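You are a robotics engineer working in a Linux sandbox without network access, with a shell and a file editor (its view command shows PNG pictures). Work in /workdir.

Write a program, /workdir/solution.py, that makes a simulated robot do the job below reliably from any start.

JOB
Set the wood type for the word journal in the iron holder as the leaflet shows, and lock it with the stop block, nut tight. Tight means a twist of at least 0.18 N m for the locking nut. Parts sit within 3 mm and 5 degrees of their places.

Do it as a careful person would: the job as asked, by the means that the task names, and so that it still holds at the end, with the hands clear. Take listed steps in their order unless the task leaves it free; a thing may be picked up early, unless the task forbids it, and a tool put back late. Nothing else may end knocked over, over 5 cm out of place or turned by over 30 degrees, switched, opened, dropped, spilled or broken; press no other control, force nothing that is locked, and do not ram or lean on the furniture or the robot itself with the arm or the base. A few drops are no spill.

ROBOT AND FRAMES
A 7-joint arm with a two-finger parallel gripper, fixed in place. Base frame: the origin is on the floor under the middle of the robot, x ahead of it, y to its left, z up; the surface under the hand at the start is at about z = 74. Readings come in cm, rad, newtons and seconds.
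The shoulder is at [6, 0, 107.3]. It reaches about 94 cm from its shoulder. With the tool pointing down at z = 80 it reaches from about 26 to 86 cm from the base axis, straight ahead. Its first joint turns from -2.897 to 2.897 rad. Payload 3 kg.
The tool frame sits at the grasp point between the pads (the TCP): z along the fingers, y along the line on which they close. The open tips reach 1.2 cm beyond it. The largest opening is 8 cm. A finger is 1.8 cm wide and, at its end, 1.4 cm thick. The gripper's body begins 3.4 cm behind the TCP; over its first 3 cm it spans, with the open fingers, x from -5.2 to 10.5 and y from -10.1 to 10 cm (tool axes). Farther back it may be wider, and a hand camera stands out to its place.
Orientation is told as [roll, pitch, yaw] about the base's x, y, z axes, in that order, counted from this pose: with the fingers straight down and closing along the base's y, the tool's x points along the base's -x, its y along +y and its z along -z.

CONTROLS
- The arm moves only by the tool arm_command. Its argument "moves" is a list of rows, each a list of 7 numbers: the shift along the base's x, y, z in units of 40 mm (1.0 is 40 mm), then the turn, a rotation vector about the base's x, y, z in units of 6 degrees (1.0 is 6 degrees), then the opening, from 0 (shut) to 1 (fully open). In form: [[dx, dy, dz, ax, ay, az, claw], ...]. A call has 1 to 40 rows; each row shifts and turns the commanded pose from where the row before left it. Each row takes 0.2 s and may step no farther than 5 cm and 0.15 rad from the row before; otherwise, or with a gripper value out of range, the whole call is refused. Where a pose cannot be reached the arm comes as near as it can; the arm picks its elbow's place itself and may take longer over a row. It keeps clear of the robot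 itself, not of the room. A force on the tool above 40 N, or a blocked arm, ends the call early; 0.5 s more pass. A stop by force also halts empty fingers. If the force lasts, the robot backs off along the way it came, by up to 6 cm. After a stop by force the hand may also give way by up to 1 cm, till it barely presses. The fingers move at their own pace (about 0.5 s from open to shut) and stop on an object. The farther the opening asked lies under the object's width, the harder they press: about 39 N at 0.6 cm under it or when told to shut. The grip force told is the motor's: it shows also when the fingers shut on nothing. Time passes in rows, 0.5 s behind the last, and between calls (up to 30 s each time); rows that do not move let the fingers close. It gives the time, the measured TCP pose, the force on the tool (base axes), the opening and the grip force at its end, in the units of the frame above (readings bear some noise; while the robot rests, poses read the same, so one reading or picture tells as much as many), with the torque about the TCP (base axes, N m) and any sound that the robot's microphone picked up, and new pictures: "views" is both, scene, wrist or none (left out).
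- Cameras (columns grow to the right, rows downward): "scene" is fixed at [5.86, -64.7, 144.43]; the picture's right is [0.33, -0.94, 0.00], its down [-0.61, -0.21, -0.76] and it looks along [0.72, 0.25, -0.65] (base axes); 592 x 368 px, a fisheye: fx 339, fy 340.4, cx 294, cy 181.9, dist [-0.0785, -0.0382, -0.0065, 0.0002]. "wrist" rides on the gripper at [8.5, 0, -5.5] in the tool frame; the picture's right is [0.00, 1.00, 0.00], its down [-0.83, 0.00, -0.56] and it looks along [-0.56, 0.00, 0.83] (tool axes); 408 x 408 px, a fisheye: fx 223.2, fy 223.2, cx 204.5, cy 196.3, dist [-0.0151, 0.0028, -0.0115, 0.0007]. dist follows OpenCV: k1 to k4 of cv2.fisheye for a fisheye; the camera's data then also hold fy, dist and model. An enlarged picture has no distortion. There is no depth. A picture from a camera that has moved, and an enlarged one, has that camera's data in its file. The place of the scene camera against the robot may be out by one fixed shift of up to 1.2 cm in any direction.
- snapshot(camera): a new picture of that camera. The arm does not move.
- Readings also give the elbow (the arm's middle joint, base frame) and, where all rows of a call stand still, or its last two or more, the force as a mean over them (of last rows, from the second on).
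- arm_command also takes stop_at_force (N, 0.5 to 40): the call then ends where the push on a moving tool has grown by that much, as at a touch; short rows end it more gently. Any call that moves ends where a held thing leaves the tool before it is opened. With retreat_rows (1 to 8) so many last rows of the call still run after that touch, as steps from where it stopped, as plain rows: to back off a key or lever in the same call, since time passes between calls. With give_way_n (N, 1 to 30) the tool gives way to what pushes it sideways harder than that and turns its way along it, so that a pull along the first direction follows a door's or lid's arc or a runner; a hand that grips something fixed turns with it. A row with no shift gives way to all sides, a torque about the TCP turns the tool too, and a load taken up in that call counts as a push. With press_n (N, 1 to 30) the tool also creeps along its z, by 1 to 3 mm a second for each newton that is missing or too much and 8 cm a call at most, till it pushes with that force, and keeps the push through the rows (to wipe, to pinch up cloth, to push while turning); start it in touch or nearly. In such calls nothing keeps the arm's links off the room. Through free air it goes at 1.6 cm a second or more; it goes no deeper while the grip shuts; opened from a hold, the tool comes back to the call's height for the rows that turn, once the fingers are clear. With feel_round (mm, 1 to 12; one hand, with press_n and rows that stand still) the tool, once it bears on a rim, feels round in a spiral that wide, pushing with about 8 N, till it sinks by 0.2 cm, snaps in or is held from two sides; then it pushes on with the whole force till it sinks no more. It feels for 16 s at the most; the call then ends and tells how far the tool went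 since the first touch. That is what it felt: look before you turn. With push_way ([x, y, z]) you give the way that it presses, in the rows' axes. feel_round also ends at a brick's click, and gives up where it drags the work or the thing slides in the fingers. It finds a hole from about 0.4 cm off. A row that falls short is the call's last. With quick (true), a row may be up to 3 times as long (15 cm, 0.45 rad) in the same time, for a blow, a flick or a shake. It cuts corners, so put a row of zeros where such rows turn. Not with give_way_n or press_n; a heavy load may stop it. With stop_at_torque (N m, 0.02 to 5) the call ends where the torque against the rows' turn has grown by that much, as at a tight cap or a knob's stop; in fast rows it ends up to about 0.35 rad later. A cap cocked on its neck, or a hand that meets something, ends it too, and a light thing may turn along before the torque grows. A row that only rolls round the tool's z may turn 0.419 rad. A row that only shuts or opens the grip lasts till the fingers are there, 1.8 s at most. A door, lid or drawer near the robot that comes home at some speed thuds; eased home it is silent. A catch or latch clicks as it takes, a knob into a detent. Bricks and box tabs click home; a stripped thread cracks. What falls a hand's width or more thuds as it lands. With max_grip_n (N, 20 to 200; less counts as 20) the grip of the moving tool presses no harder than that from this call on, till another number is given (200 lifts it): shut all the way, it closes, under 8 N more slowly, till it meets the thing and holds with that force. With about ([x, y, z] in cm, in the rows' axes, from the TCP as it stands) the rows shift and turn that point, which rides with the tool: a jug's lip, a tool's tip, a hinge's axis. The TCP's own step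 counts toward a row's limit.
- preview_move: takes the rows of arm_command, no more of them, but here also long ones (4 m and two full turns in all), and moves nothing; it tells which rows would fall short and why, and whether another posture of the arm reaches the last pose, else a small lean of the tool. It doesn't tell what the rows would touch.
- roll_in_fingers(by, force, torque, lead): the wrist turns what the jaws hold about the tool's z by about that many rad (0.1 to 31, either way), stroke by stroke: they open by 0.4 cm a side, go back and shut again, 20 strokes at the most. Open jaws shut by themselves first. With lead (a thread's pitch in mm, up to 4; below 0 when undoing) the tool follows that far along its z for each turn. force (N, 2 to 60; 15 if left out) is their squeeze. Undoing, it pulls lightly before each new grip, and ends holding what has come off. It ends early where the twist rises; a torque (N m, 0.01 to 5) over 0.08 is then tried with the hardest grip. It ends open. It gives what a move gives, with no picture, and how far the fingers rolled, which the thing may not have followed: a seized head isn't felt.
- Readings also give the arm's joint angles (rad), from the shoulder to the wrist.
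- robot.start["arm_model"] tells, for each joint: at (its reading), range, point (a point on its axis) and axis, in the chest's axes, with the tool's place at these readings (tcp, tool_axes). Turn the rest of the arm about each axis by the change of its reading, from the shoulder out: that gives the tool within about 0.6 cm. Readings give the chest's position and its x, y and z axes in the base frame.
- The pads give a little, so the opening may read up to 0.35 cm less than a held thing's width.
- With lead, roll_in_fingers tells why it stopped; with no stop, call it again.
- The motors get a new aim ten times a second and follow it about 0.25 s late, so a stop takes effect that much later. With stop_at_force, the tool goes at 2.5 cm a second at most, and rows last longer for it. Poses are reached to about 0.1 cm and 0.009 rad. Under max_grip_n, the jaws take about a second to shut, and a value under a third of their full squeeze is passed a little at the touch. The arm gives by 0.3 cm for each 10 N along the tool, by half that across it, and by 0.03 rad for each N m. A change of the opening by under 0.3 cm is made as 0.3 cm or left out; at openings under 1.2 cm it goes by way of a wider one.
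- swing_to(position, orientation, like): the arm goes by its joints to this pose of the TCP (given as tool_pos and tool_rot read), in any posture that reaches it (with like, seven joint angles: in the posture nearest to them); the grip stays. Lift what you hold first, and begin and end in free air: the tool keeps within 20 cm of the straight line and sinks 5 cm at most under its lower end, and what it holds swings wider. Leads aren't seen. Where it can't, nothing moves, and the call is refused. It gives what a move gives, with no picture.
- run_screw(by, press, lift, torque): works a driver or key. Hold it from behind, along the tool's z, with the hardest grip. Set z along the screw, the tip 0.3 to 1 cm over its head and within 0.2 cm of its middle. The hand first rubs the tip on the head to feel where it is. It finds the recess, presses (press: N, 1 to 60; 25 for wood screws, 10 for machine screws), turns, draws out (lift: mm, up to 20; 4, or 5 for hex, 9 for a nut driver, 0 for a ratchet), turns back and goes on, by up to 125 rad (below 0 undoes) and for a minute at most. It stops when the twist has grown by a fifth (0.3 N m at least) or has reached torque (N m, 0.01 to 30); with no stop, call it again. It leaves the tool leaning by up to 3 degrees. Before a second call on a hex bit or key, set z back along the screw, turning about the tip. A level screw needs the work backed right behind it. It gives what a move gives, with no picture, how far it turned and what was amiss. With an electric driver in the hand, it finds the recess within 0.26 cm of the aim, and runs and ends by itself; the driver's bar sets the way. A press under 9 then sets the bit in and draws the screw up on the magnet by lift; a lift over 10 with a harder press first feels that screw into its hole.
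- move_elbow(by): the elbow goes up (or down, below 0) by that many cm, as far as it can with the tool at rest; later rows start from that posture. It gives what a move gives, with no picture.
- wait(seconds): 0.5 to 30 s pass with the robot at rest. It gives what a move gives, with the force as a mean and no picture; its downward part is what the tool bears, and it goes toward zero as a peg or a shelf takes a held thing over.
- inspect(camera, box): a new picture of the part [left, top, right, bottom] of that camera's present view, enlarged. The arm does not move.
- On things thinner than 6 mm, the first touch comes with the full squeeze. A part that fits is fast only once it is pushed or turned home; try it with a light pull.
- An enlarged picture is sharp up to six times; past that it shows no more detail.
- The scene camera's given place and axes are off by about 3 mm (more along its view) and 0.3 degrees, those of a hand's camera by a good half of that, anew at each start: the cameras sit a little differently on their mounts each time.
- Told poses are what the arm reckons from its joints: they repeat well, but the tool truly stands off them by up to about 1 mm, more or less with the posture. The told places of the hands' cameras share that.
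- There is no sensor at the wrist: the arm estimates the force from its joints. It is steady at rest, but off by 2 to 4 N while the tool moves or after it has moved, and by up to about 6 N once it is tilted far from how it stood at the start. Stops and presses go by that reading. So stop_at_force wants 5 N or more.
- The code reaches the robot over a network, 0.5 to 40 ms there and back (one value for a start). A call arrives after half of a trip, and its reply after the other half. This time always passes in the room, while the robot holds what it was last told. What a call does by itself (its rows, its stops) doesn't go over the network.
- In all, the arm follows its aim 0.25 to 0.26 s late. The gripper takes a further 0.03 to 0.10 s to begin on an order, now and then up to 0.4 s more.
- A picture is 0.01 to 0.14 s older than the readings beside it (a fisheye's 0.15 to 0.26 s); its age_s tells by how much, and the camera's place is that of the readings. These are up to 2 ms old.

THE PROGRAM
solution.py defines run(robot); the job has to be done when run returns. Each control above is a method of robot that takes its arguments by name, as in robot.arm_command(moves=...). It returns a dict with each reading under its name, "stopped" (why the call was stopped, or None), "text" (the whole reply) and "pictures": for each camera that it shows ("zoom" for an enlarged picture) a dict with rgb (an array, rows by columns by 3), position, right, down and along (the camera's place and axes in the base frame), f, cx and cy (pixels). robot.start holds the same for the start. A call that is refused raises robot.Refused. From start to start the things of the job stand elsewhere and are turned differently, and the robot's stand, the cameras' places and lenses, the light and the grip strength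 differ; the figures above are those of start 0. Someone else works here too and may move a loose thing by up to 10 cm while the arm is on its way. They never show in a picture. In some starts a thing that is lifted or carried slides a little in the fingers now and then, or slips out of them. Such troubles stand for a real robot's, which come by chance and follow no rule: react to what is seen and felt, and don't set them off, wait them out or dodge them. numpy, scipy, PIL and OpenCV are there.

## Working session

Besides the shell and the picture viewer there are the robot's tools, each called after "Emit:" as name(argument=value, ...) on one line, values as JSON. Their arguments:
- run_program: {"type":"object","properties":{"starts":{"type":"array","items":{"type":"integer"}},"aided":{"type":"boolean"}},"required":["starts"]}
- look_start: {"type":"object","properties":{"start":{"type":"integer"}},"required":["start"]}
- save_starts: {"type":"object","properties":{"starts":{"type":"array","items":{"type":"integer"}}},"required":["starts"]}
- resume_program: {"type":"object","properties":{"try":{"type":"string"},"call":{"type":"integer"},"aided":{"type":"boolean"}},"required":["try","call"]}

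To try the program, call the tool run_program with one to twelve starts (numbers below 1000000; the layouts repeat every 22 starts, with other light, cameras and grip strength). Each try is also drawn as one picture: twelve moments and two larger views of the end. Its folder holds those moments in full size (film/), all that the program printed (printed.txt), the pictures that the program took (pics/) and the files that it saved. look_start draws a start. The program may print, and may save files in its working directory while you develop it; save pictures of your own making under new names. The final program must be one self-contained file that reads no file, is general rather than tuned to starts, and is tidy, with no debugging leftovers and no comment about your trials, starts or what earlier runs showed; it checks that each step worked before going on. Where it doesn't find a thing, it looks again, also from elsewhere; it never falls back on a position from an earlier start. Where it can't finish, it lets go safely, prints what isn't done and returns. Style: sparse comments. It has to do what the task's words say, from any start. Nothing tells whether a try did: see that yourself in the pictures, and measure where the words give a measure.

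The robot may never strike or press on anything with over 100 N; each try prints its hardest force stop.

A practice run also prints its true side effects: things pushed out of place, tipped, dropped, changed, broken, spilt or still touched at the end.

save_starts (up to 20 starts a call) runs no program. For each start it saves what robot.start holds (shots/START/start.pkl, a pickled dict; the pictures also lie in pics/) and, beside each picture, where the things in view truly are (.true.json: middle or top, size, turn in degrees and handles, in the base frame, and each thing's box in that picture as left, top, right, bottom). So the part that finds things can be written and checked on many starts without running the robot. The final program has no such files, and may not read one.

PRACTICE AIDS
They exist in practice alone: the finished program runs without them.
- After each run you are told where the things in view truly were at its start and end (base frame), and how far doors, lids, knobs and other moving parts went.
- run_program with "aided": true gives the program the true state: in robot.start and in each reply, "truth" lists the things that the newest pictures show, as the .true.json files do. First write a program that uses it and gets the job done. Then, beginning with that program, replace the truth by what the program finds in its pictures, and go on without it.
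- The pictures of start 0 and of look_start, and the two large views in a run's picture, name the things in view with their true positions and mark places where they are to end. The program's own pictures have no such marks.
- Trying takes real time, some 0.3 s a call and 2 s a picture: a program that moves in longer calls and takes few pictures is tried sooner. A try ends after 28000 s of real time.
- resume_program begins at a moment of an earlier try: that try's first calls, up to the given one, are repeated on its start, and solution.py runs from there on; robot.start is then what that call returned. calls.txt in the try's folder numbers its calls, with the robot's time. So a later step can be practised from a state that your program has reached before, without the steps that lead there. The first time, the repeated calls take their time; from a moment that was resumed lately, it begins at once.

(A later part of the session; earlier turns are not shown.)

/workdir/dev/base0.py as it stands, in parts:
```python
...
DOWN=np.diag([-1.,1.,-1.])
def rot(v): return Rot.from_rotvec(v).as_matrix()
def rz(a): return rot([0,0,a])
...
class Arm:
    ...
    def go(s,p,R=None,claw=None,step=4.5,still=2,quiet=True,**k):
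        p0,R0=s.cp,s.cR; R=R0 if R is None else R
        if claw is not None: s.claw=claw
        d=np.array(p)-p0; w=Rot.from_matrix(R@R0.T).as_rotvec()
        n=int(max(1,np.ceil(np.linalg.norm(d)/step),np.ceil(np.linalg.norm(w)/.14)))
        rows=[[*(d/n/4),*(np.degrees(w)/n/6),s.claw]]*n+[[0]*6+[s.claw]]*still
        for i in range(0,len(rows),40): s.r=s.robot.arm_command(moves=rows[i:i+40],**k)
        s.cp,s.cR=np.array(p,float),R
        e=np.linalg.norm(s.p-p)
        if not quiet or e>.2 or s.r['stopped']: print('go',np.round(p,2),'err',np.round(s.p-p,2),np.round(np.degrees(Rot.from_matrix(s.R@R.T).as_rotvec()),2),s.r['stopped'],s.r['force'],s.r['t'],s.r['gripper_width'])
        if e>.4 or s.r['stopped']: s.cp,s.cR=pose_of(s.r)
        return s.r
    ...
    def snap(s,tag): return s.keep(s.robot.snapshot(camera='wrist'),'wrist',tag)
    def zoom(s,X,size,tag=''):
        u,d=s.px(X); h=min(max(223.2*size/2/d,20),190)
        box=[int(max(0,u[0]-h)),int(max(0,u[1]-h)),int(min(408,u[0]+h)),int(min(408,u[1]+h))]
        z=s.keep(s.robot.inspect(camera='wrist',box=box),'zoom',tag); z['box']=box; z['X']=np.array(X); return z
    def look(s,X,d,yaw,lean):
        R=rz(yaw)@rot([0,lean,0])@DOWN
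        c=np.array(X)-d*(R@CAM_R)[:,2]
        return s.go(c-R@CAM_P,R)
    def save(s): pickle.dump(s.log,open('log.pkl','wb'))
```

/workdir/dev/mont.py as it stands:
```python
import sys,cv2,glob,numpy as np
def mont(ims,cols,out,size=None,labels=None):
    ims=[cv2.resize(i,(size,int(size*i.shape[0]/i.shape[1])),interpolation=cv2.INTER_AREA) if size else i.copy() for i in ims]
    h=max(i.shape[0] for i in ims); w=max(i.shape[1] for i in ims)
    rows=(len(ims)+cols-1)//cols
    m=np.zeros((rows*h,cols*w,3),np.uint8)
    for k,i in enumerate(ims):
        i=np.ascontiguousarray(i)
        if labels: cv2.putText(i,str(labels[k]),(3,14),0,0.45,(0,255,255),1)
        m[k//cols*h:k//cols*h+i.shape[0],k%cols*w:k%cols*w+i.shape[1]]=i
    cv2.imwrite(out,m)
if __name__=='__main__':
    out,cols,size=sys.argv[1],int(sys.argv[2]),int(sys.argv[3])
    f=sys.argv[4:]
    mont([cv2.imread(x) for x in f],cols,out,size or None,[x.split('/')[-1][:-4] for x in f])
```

View /tmp/a.png

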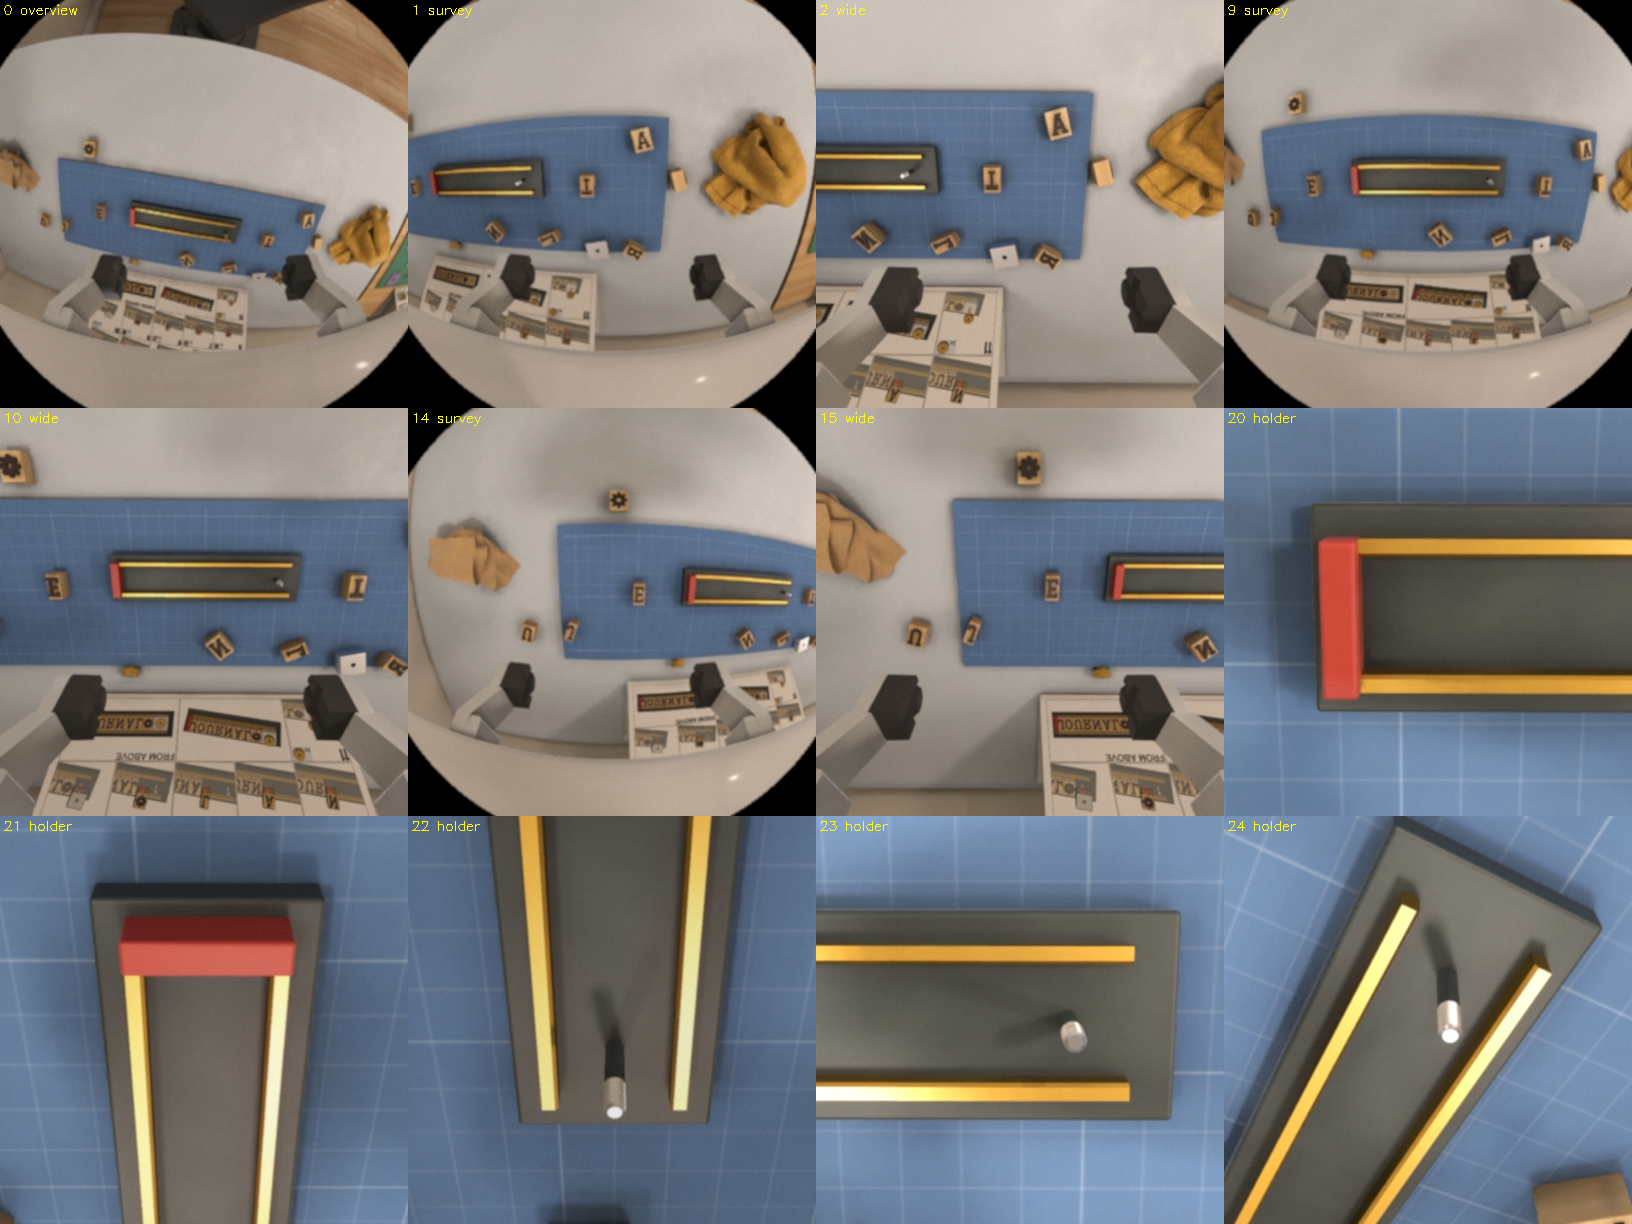

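View /tmp/b.png

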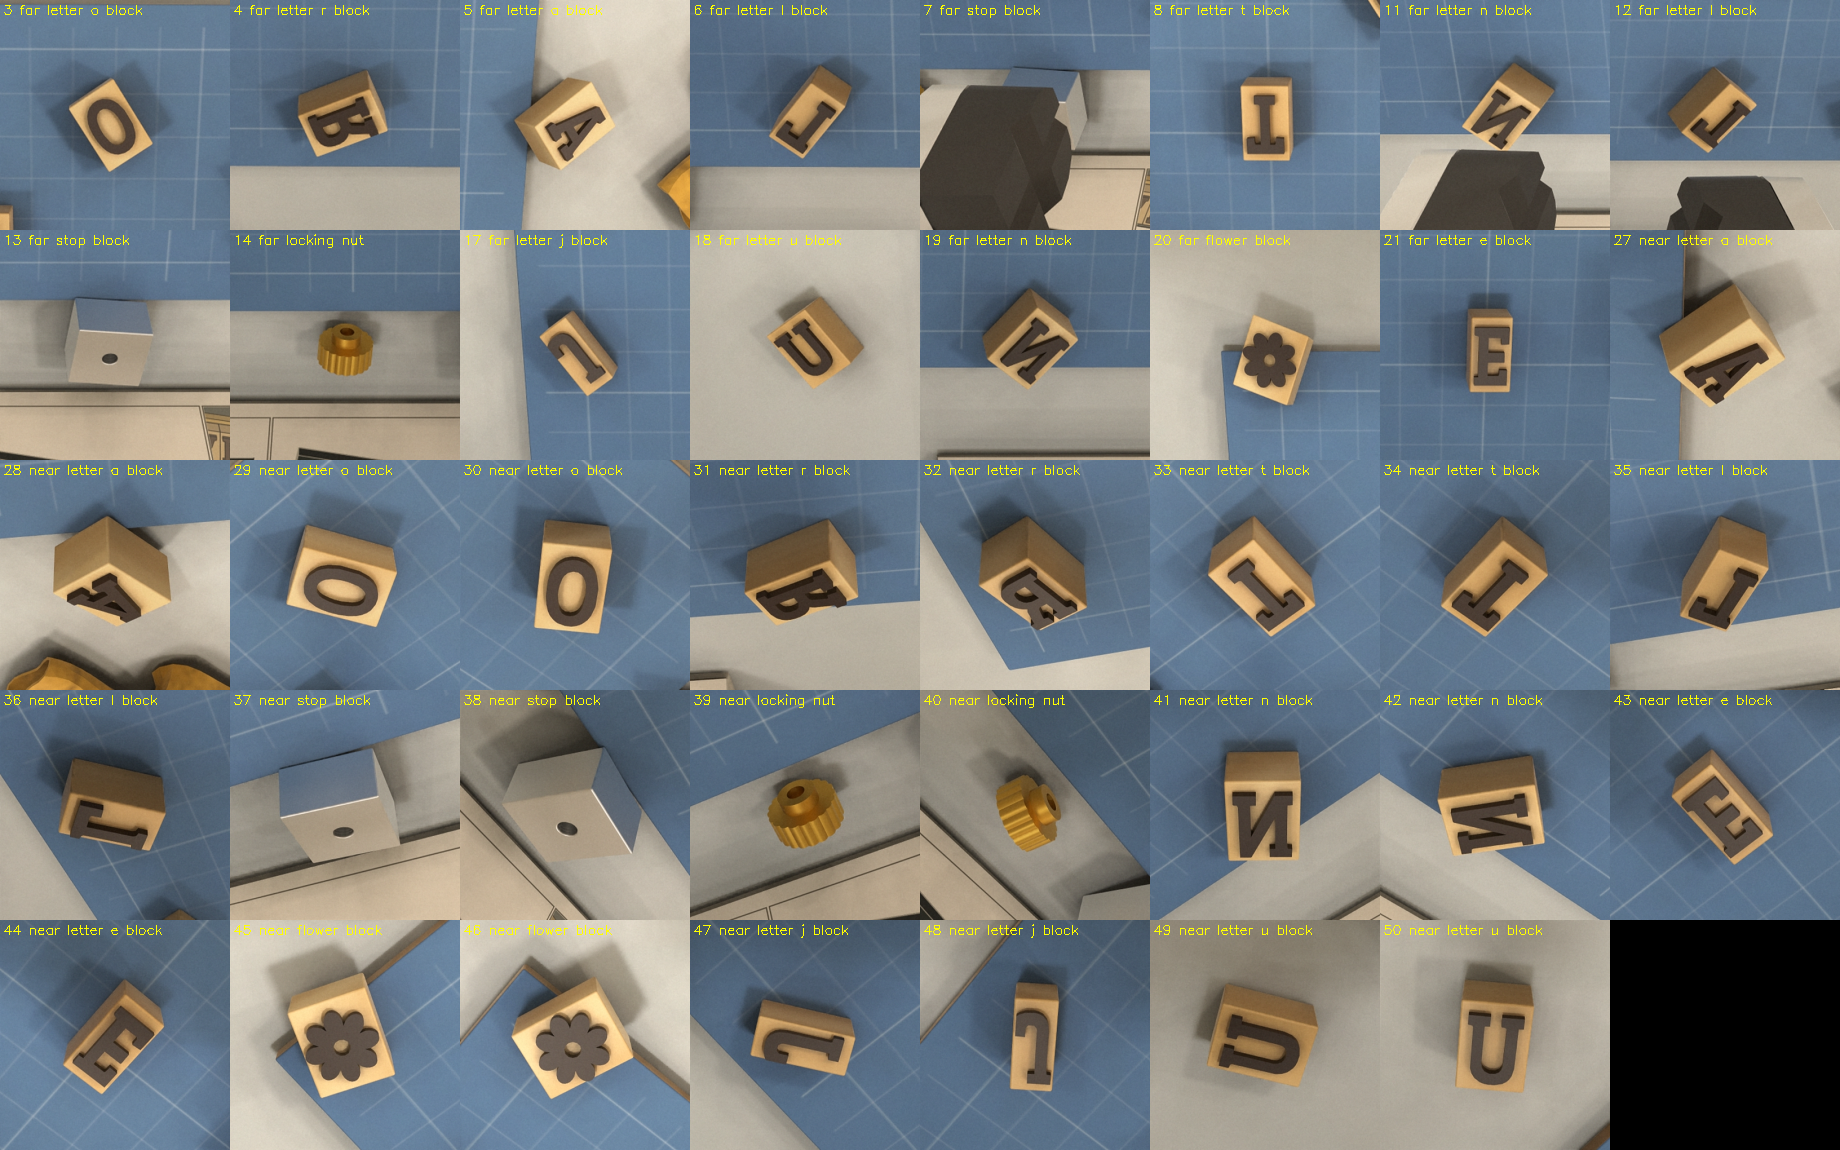

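```bash
cd /workdir; sed -i 's/p0,R0=s.cp,s.cR; R=R0/p0,R0=pose_of(s.r); R=R0/; s/if not quiet or e>.2 /if not quiet or e>.4 /' dev/base0.py
cat dev/base0.py > solution.py; cat >> solution.py <<'E'
def run(robot):
    a=Arm(robot)
    c=np.mean([t['centre'] for n,t in a.truth.items() if 'block' in n],0)
    az=np.arctan2(c[1],c[0]-6)
    a.go([6+46*np.cos(az),46*np.sin(az),112],rz(az)@rot([0,.1,0])@DOWN)
    a.snap('overview')
    h=a.truth['iron type holder']; Hp=np.array([*h['centre'][:2],74.9]); HR=rz(np.radians(h['yaw'])); away=np.radians(h['yaw']+90)
    W=lambda x,y,z: Hp+HR@[x,y,z]
    things=[n for n in a.truth if 'block' in n or 'nut' in n]
    for x in (-8,8):
        a.look(W(x,22,9),42,away,-.4); a.zoom(W(0,23,9),46,'leaflet')
    for x in (30,0,-30):
        X=W(x,7,1); r=np.hypot(X[0]-6,X[1]); az=np.arctan2(X[1],X[0]-6)
        a.look(X,38,away if r<72 else (az+away)/2,float(np.clip((80-r)*.025,-.1,.25))); a.snap('survey')
        a.zoom(W(x,1,1),44,'wide')
        for n in things:
            X=np.array(a.truth[n]['centre'])
            if abs((HR.T@(X-Hp))[0]-x)<16: a.zoom(X,10,'far '+n)
    for x,yaw,lean in ((9,0,.4),(9,1.57,0),(-8,1.57,0),(-8,0,.4),(-8,-1.1,0)):
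        a.look(W(x,0,2),19,away+yaw,lean); a.zoom(W(x,0,2),11,'holder')
    a.go(W(0,-5,20),rz(away)@DOWN)
    for n in sorted(things,key=lambda n:(HR.T@(np.array(a.truth[n]['centre'])-Hp))[0]):
        X=np.array(a.truth[n]['centre']); r=np.hypot(X[0]-6,X[1]); az=np.arctan2(X[1],X[0]-6)
        for d in (-.6,.6):
            a.look(X,22,(az if r>74 else away)+d,float(np.clip((76-r)*.025,-.3,.3)) if (HR.T@(X-Hp))[1]<10 or r>76 else 0); a.zoom(X,8,'near '+n)
    a.save()
E
```

```text
(no output)
```

Emit:
run_program(starts=[23,25,26,27,28,33,37,42,43], aided=true)

```text
start 23: the program ran to its end; ended at 97 s after 87 calls; force stops 0; side effects: none; picture: runs/008_start23/film.png
truly, at the start (base frame, cm): letter j block middle [80.3, -22.2, 75.2], turned 30.0 degrees; letter o block middle [60.8, 34.6, 76.1], turned 167.0 degrees; letter u block middle [63.3, -35.1, 75.2], turned 41.0 degrees; letter r block middle [78.3, 31.7, 75.2], turned -5.0 degrees; letter n block middle [78.1, -12.6, 75.7], turned 30.0 degrees; letter a block middle [54.8, 26.9, 76.1], turned 25.0 degrees; letter l block middle [78.4, -4.8, 75.2], turned 83.0 degrees; flower block middle [53.4, -17.0, 76.1], turned 10.0 degrees; stop block middle [75.9, 19.1, 75.9], turned 67.0 degrees; locking nut middle [69.0, 3.4, 75.6], turned -46.0 degrees; letter t block middle [63.5, 23.5, 76.1], turned -90.0 degrees; iron type holder middle [62.5, 3.5, 77.0], turned -90.0 degrees; blue project board middle [64.5, 3.5, 74.4], turned -90.0 degrees
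truly, at the end (base frame, cm): letter j block middle [80.3, -22.2, 75.2], turned 30.0 degrees; letter o block middle [60.8, 34.6, 76.1], turned 167.0 degrees; letter u block middle [63.3, -35.1, 75.2], turned 41.0 degrees; letter r block middle [78.3, 31.7, 75.2], turned -5.0 degrees; letter n block middle [78.1, -12.6, 75.7], turned 30.0 degrees; letter a block middle [54.8, 26.9, 76.1], turned 25.0 degrees; letter l block middle [78.4, -4.8, 75.2], turned 83.0 degrees; flower block middle [53.4, -17.0, 76.1], turned 10.0 degrees; stop block middle [75.9, 19.1, 75.9], turned 67.0 degrees; locking nut middle [69.0, 3.4, 75.6], turned -46.0 degrees; brown muslin middle [56.0, -48.3, 76.6], its own corners [[53.9, -48.8, 74.1], [57.5, -56.0, 74.8], [53.3, -42.4, 79.5], [59.2, -36.4, 74.1]], 13% lying open; letter e block middle [63.5, -16.5, 76.1], turned -90.0 degrees; iron type holder middle [62.5, 3.5, 77.0], turned -90.0 degrees; blue project board middle [64.5, 3.5, 74.4], turned -90.0 degrees

start 25: the program ran to its end; ended at 93 s after 83 calls; force stops 0; side effects: none; picture: runs/008_start25/film.png
truly, at the start (base frame, cm): letter j block middle [68.2, 43.6, 76.1], turned -72.0 degrees; letter o block middle [17.4, 69.7, 76.1], turned -121.0 degrees; letter u block middle [70.3, 26.5, 75.2], turned -52.0 degrees; letter r block middle [24.8, 82.2, 76.1], turned -51.0 degrees; letter n block middle [67.5, 50.3, 75.2], turned -122.0 degrees; letter a block middle [22.1, 62.9, 76.1], turned -60.0 degrees; letter l block middle [37.3, 69.1, 76.1], turned -93.0 degrees; flower block middle [60.1, 24.1, 75.8], turned 70.0 degrees; stop block middle [41.8, 76.0, 75.0], turned -48.0 degrees; locking nut middle [49.9, 63.8, 75.6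], turned -78.0 degrees; brown muslin middle [73.8, 12.5, 76.6], its own corners [[72.6, 10.7, 74.1], [80.3, 8.1, 74.8], [67.7, 14.7, 79.5], [67.6, 23.2, 74.1]], 13% lying open
truly, at the end (base frame, cm): letter j block middle [68.2, 43.6, 76.1], turned -72.0 degrees; letter o block middle [17.4, 69.7, 76.1], turned -121.0 degrees; letter u block middle [70.3, 26.5, 75.2], turned -52.0 degrees; letter r block middle [24.8, 82.2, 76.1], turned -51.0 degrees; letter n block middle [67.5, 50.3, 75.2], turned -122.0 degrees; letter a block middle [22.1, 62.9, 76.1], turned -60.0 degrees; letter l block middle [37.3, 69.1, 76.1], turned -93.0 degrees; flower block middle [60.1, 24.1, 75.8], turned 70.0 degrees; stop block middle [41.8, 76.0, 75.0], turned -48.0 degrees; locking nut middle [49.9, 63.8, 75.6], turned -78.0 degrees; brown muslin middle [73.8, 12.5, 76.6], its own corners [[72.6, 10.7, 74.1], [80.3, 8.1, 74.8], [67.7, 14.7, 79.5], [67.6, 23.2, 74.1]], 13% lying open; letter e block middle [56.6, 40.3, 76.1], turned -45.0 degrees; iron type holder middle [41.7, 53.7, 77.0], turned -45.0 degrees; blue project board middle [43.1, 55.2, 74.4], turned -45.0 degrees

start 26: the program ran to its end; ended at 92 s after 81 calls; force stops 0; side effects: none; picture: runs/008_start26/film.png
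truly, at the start (base frame, cm): letter j block middle [80.7, -0.8, 75.2], turned -94.0 degrees; letter o block middle [57.5, 61.1, 76.1], turned 54.0 degrees; letter u block middle [65.8, -9.5, 75.2], turned -18.0 degrees; letter r block middle [71.9, 60.1, 76.1], turned -103.0 degrees; letter n block middle [74.8, 10.5, 76.1], turned -173.0 degrees; letter a block middle [54.9, 55.4, 76.1], turned -166.0 degrees; letter l block middle [79.5, 26.9, 75.2], turned -175.0 degrees; flower block middle [56.9, -3.4, 76.1], turned -148.0 degrees; stop block middle [70.2, 39.5, 75.9], turned 98.0 degrees; locking nut middle [75.8, 21.8, 75.6], turned -90.0 degrees; brown muslin middle [56.0, -23.3, 76.6], its own corners [[53.9, -23.8, 74.1], [57.5, -31.0, 74.8], [53.3, -17.5, 79.5], [59.1, -11.4, 74.1]], 13% lying open; letter e block middle [63.5, 8.5, 76.1], turned -90.0 degrees
truly, at the end (base frame, cm): letter j block middle [80.7, -0.8, 75.2], turned -94.0 degrees; letter o block middle [57.5, 61.1, 76.1], turned 54.0 degrees; letter u block middle [65.8, -9.5, 75.2], turned -18.0 degrees; letter r block middle [71.9, 60.1, 76.1], turned -103.0 degrees; letter n block middle [74.8, 10.5, 76.1], turned -173.0 degrees; letter a block middle [54.9, 55.4, 76.1], turned -166.0 degrees; letter l block middle [79.5, 26.9, 75.2], turned -175.0 degrees; flower block middle [56.9, -3.4, 76.1], turned -148.0 degrees; stop block middle [70.2, 39.5, 75.9], turned 98.0 degrees; locking nut middle [75.8, 21.8, 75.6], turned -90.0 degrees; brown muslin middle [56.0, -23.3, 76.6], its own corners [[53.9, -23.8, 74.1], [57.5, -31.0, 74.8], [53.3, -17.5, 79.5], [59.1, -11.4, 74.1]], 13% lying open; letter e block middle [63.5, 8.5, 76.1], turned -90.0 degrees; iron type holder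 middle [62.5, 28.5, 77.0], turned -90.0 degrees; blue project board middle [64.5, 28.5, 74.4], turned -90.0 degrees

start 27: the program ran to its end; ended at 91 s after 81 calls; force stops 0; side effects: none; picture: runs/008_start27/film.png
truly, at the start (base frame, cm): letter j block middle [61.5, 30.8, 76.1], turned 116.0 degrees; letter o block middle [18.4, 72.7, 75.6], turned -156.0 degrees; letter u block middle [75.9, 43.1, 75.2], turned -150.0 degrees; letter r block middle [36.2, 77.5, 76.1], turned 57.0 degrees; letter n block middle [48.5, 66.6, 76.1], turned 122.0 degrees; letter a block middle [27.7, 74.8, 76.1], turned 94.0 degrees; letter l block middle [43.1, 64.0, 76.1], turned -139.0 degrees; flower block middle [45.7, 19.3, 75.2], turned -140.0 degrees; stop block middle [53.0, 57.2, 75.9], turned -144.0 degrees; locking nut middle [41.2, 72.9, 75.6], turned -8.0 degrees; iron type holder middle [45.3, 50.2, 77.0], turned -45.0 degrees; letter t block middle [31.8, 65.1, 76.1], turned -45.0 degrees; blue project board middle [46.7, 51.6, 74.4], turned -45.0 degrees
truly, at the end (base frame, cm): letter j block middle [61.5, 30.8, 76.1], turned 116.0 degrees; letter o block middle [18.4, 72.7, 75.6], turned -156.0 degrees; letter u block middle [75.9, 43.1, 75.2], turned -150.0 degrees; letter r block middle [36.2, 77.5, 76.1], turned 57.0 degrees; letter n block middle [48.5, 66.6, 76.1], turned 122.0 degrees; letter a block middle [27.7, 74.8, 76.1], turned 94.0 degrees; letter l block middle [43.1, 64.0, 76.1], turned -139.0 degrees; flower block middle [45.7, 19.3, 75.2], turned -140.0 degrees; stop block middle [53.0, 57.2, 75.9], turned -144.0 degrees; locking nut middle [41.2, 72.9, 75.6], turned -8.0 degrees; letter e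 block middle [60.1, 36.8, 76.1], turned -45.0 degrees; brown muslin middle [77.3, 9.0, 76.6], its own corners [[76.2, 7.1, 74.1], [83.8, 4.6, 74.8], [71.2, 11.2, 79.5], [71.1, 19.6, 74.1]], 13% lying open; type leaflet middle [65.2, 69.3, 87.3], turned -44.0 degrees; iron type holder middle [45.3, 50.2, 77.0], turned -45.0 degrees; blue project board middle [46.7, 51.6, 74.4], turned -45.0 degrees

start 28: the program ran to its end; ended at 99 s after 88 calls; force stops 0; side effects: none; picture: runs/008_start28/film.png
truly, at the start (base frame, cm): letter j block middle [76.7, -19.6, 75.2], turned 33.0 degrees; letter o block middle [62.0, 49.1, 76.1], turned -147.0 degrees; letter u block middle [68.1, -12.5, 76.1], turned 70.0 degrees; letter r block middle [68.2, 55.3, 75.2], turned -108.0 degrees; letter n block middle [78.9, 2.9, 75.3], turned 70.0 degrees; letter a block middle [56.5, 39.3, 76.1], turned -99.0 degrees; letter l block middle [75.5, 38.5, 76.1], turned 130.0 degrees; flower block middle [49.6, -0.9, 75.2], turned -20.0 degrees; stop block middle [75.8, 29.4, 75.9], turned 127.0 degrees; locking nut middle [71.0, 3.1, 75.6], turned 58.0 degrees; letter t block middle [63.5, 38.5, 76.1], turned -90.0 degrees; iron type holder middle [62.5, 18.5, 77.0], turned -90.0 degrees; yellow t-shirt middle [59.3, 69.9, 77.2], its own corners (two of the hem, then the upper outer ends) [[51.4, 69.5, 74.1], [58.6, 70.3, 74.1], [64.2, 60.1, 74.1], [53.8, 77.6, 74.1]], the middle of its top edge [67.7, 67.7, 74.5], 20% lying open; blue project board middle [64.5, 18.5, 74.4], turned -90.0 degrees
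truly, at the end (base frame, cm): letter j block middle [76.7, -19.6, 75.2], turned 33.0 degrees; letter o block middle [62.0, 49.1, 76.1], turned -147.0 degrees; letter u block middle [68.1, -12.5, 76.1], turned 70.0 degrees; letter r block middle [68.2, 55.3, 75.2], turned -108.0 degrees; letter n block middle [78.9, 2.9, 75.3], turned 70.0 degrees; letter a block middle [56.5, 39.3, 76.1], turned -99.0 degrees; letter l block middle [75.5, 38.5, 76.1], turned 130.0 degrees; flower block middle [49.6, -0.9, 75.2], turned -20.0 degrees; stop block middle [75.8, 29.4, 75.9], turned 127.0 degrees; locking nut middle [71.0, 3.1, 75.6], turned 58.0 degrees; brown muslin middle [56.0, -33.3, 76.6], its own corners [[53.9, -33.8, 74.1], [57.5, -41.0, 74.8], [53.3, -27.5, 79.5], [59.1, -21.4, 74.1]], 13% lying open; letter e block middle [63.5, -1.5, 76.1], turned -90.0 degrees; iron type holder middle [62.5, 18.5, 77.0], turned -90.0 degrees; blue project board middle [64.5, 18.5, 74.4], turned -90.0 degrees; type leaflet middle [90.8, 19.0, 87.3], turned -88.0 degrees

start 33: the program ran to its end; ended at 92 s after 81 calls; force stops 0; side effects: none; picture: runs/008_start33/film.png
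truly, at the start (base frame, cm): letter j block middle [86.2, 30.5, 75.8], turned 149.0 degrees; letter o block middle [36.0, 65.8, 76.1], turned -27.0 degrees; letter u block middle [76.4, 16.8, 76.1], turned 132.0 degrees; letter r block middle [44.1, 65.4, 76.1], turned 82.0 degrees; letter n block middle [71.5, 38.8, 76.1], turned -168.0 degrees; letter a block middle [31.1, 54.2, 76.1], turned 128.0 degrees; letter l block middle [62.4, 48.8, 76.1], turned 79.0 degrees; flower block middle [63.2, 16.3, 75.7], turned -3.0 degrees; stop block middle [56.5, 59.9, 75.7], turned -121.0 degrees; locking nut middle [71.8, 47.2, 74.7], turned -132.0 degrees; yellow t-shirt middle [17.2, 73.7, 77.2], its own corners (two of the hem, then the upper outer ends) [[12.0, 67.8, 74.1], [16.5, 73.5, 74.1], [27.7, 70.2, 74.1], [7.9, 75.3, 74.1]], the middle of its top edge [24.7, 78.0, 74.5], 20% lying open; letter t block middle [42.4, 54.4, 76.1], turned -45.0 degrees
truly, at the end (base frame, cm): letter j block middle [86.2, 30.5, 75.8], turned 149.0 degrees; letter o block middle [36.0, 65.8, 76.1], turned -27.0 degrees; letter u block middle [76.4, 16.8, 76.1], turned 132.0 degrees; letter r block middle [44.1, 65.4, 76.1], turned 82.0 degrees; letter n block middle [71.5, 38.8, 76.1], turned -168.0 degrees; letter a block middle [31.1, 54.2, 76.1], turned 128.0 degrees; letter l block middle [62.4, 48.8, 76.1], turned 79.0 degrees; flower block middle [63.2, 16.3, 75.7], turned -3.0 degrees; stop block middle [56.5, 59.9, 75.7], turned -121.0 degrees; locking nut middle [71.8, 47.2, 74.7], turned -132.0 degrees; letter e block middle [70.7, 26.2, 76.1], turned -45.0 degrees; brown muslin middle [87.9, -1.6, 76.6], its own corners [[86.8, -3.5, 74.1], [94.4, -6.0, 74.8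], [81.8, 0.6, 79.5], [81.7, 9.0, 74.1]], 13% lying open; iron type holder middle [55.9, 39.6, 77.0], turned -45.0 degrees; blue project board middle [57.3, 41.0, 74.4], turned -45.0 degrees

start 37: the program ran to its end; ended at 92 s after 81 calls; force stops 0; side effects: none; picture: runs/008_start37/film.png
truly, at the start (base frame, cm): letter j block middle [77.1, 40.2, 74.7], turned -171.0 degrees; letter o block middle [20.9, 72.0, 75.2], turned -38.0 degrees; letter u block middle [81.9, 25.1, 75.2], turned 163.0 degrees; letter r block middle [38.7, 73.0, 76.1], turned -168.0 degrees; letter n block middle [64.4, 51.9, 75.8], turned 10.0 degrees; letter a block middle [30.3, 59.6, 76.1], turned 47.0 degrees; letter l block middle [43.8, 69.1, 76.1], turned 48.0 degrees; flower block middle [63.1, 21.5, 76.1], turned 76.0 degrees; stop block middle [48.3, 61.6, 75.9], turned 121.0 degrees; locking nut middle [72.3, 45.8, 74.7], turned -151.0 degrees
truly, at the end (base frame, cm): letter j block middle [77.1, 40.2, 74.7], turned -171.0 degrees; letter o block middle [20.9, 72.0, 75.2], turned -38.0 degrees; letter u block middle [81.9, 25.1, 75.2], turned 163.0 degrees; letter r block middle [38.7, 73.0, 76.1], turned -168.0 degrees; letter n block middle [64.4, 51.9, 75.8], turned 10.0 degrees; letter a block middle [30.3, 59.6, 76.1], turned 47.0 degrees; letter l block middle [43.8, 69.1, 76.1], turned 48.0 degrees; flower block middle [63.1, 21.5, 76.1], turned 76.0 degrees; stop block middle [48.3, 61.6, 75.9], turned 121.0 degrees; locking nut middle [72.3, 45.8, 74.7], turned -151.0 degrees; brown muslin middle [80.8, 5.4, 76.6], its own corners [[79.7, 3.6, 74.1], [87.4, 1.0, 74.8], [74.8, 7.7, 79.5], [74.6, 16.1, 74.1]], 13%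 lying open; letter e block middle [63.6, 33.2, 76.1], turned -45.0 degrees; iron type holder middle [48.8, 46.7, 77.0], turned -45.0 degrees; blue project board middle [50.2, 48.1, 74.4], turned -45.0 degrees

start 42: the program ran to its end; ended at 92 s after 82 calls; force stops 0; side effects: none; picture: runs/008_start42/film.png
truly, at the start (base frame, cm): letter j block middle [74.7, -19.2, 76.1], turned -151.0 degrees; letter o block middle [68.3, 49.5, 75.2], turned 160.0 degrees; letter u block middle [82.7, -16.5, 75.7], turned -152.0 degrees; letter r block middle [79.2, 48.4, 75.1], turned -118.0 degrees; letter n block middle [80.5, -8.8, 76.1], turned 19.0 degrees; letter a block middle [60.2, 44.5, 76.1], turned -60.0 degrees; letter l block middle [74.3, 13.3, 76.1], turned 46.0 degrees; flower block middle [55.7, -11.6, 75.7], turned -63.0 degrees; stop block middle [79.4, 23.7, 75.9], turned 93.0 degrees; locking nut middle [71.7, 29.0, 75.6], turned 100.0 degrees; brown muslin middle [61.0, -38.3, 76.6], its own corners [[58.9, -38.8, 74.1], [62.5, -46.0, 74.8], [58.3, -32.5, 79.5], [64.1, -26.4, 74.1]], 13% lying open; letter e block middle [68.5, -6.5, 76.1], turned -90.0 degrees
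truly, at the end (base frame, cm): letter j block middle [74.7, -19.2, 76.1], turned -151.0 degrees; letter o block middle [68.3, 49.5, 75.2], turned 160.0 degrees; letter u block middle [82.7, -16.5, 75.7], turned -152.0 degrees; letter r block middle [79.2, 48.4, 75.1], turned -118.0 degrees; letter n block middle [80.5, -8.8, 76.1], turned 19.0 degrees; letter a block middle [60.2, 44.5, 76.1], turned -60.0 degrees; letter l block middle [74.3, 13.3, 76.1], turned 46.0 degrees; flower block middle [55.7, -11.6, 75.7], turned -63.0 degrees; stop block middle [79.4, 23.7, 75.9], turned 93.0 degrees; locking nut middle [71.7, 29.0, 75.6], turned 100.0 degrees; letter e block middle [68.5, -6.5, 76.1], turned -90.0 degrees; brown muslin middle [61.0, -38.3, 76.6], its own corners [[58.9, -38.8, 74.1], [62.5, -46.0, 74.8], [58.3, -32.5, 79.5], [64.1, -26.4, 74.1]], 13% lying open; iron type holder middle [67.5, 13.5, 77.0], turned -90.0 degrees; blue project board middle [69.5, 13.5, 74.4], turned -90.0 degrees; type leaflet middle [95.1, 11.1, 87.3], turned -91.0 degrees

start 43: the program ran to its end; ended at 92 s after 81 calls; force stops 0; side effects: none; picture: runs/008_start43/film.png
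truly, at the start (base frame, cm): letter j block middle [64.4, -8.6, 76.1], turned -3.0 degrees; letter o block middle [56.6, 52.9, 75.7], turned 172.0 degrees; letter u block middle [78.6, -11.7, 75.6], turned -60.0 degrees; letter r block middle [73.1, 44.7, 76.1], turned 86.0 degrees; letter n block middle [72.3, 11.6, 76.1], turned 141.0 degrees; letter a block middle [67.6, 55.1, 75.2], turned 104.0 degrees; letter l block middle [69.6, 16.3, 76.1], turned 100.0 degrees; flower block middle [54.4, -11.3, 76.1], turned -85.0 degrees; stop block middle [69.9, 29.4, 75.9], turned -36.0 degrees; locking nut middle [75.7, 39.3, 75.6], turned 56.0 degrees; brown muslin middle [56.0, -33.3, 76.6], its own corners [[53.9, -33.8, 74.1], [57.5, -41.0, 74.8], [53.3, -27.5, 79.5], [59.1, -21.4, 74.1]], 13% lying open
truly, at the end (base frame, cm): letter j block middle [64.4, -8.6, 76.1], turned -3.0 degrees; letter o block middle [56.6, 52.9, 75.7], turned 172.0 degrees; letter u block middle [78.6, -11.7, 75.6], turned -60.0 degrees; letter r block middle [73.1, 44.7, 76.1], turned 86.0 degrees; letter n block middle [72.3, 11.6, 76.1], turned 141.0 degrees; letter a block middle [67.6, 55.1, 75.2], turned 104.0 degrees; letter l block middle [69.6, 16.3, 76.1], turned 100.0 degrees; flower block middle [54.4, -11.3, 76.1], turned -85.0 degrees; stop block middle [69.9, 29.4, 75.9], turned -36.0 degrees; locking nut middle [75.7, 39.3, 75.6], turned 56.0 degrees; letter e block middle [63.5, -1.5, 76.1], turned -90.0 degrees; brown muslin middle [56.0, -33.3, 76.6], its own corners [[53.9, -33.8, 74.1], [57.5, -41.0, 74.8], [53.3, -27.5, 79.5], [59.1, -21.4, 74.1]], 13% lying open; type leaflet middle [89.6, 15.2, 87.3], turned -88.0 degrees; iron type holder middle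 [62.5, 18.5, 77.0], turned -90.0 degrees; blue project board middle [64.5, 18.5, 74.4], turned -90.0 degrees
```

```bash
cd /workdir; ls runs
```

```text
002_start1
004_start16
005_start2
006_start2
007_start13
007_start16
008_start23
008_start25
008_start26
008_start27
008_start28
008_start33
008_start37
008_start42
008_start43
```

```bash
cd /workdir; cat > /tmp/v.py <<'E'
import sys,pickle,glob,numpy as np,cv2
sys.path.insert(0,'dev')
from mont import mont
ims=[];lab=[]
for r in sorted(glob.glob('runs/00[78]*')):
    L=pickle.load(open(r+'/log.pkl','rb'))
    for tag in ('near letter u block','near stop block','near locking nut'):
        z=[z for z in L if z['tag']==tag][0]
        f=cv2.GaussianBlur(z['rgb'].astype(np.float32),(0,0),1.2)
        warm=(f[...,0]-f[...,2])/(f[...,0]+f[...,2]+16)
        ims.append(z['rgb'][...,::-1]);lab.append(r[-7:])
        ims.append(cv2.applyColorMap(np.clip((warm+.3)*255,0,255).astype(np.uint8),cv2.COLORMAP_TURBO));lab.append('')
bar=cv2.applyColorMap(np.tile(np.linspace(0,255,408).astype(np.uint8),(408,1)),cv2.COLORMAP_TURBO)
for k in range(10): cv2.line(bar,(int(k*40.8),0),(int(k*40.8),408),(0,0,0),2)
mont(ims+[bar],12,'/tmp/a.png',160,lab+['-.3 .. .7'])
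E
python3 /tmp/v.py
```

```text
(no output)
```

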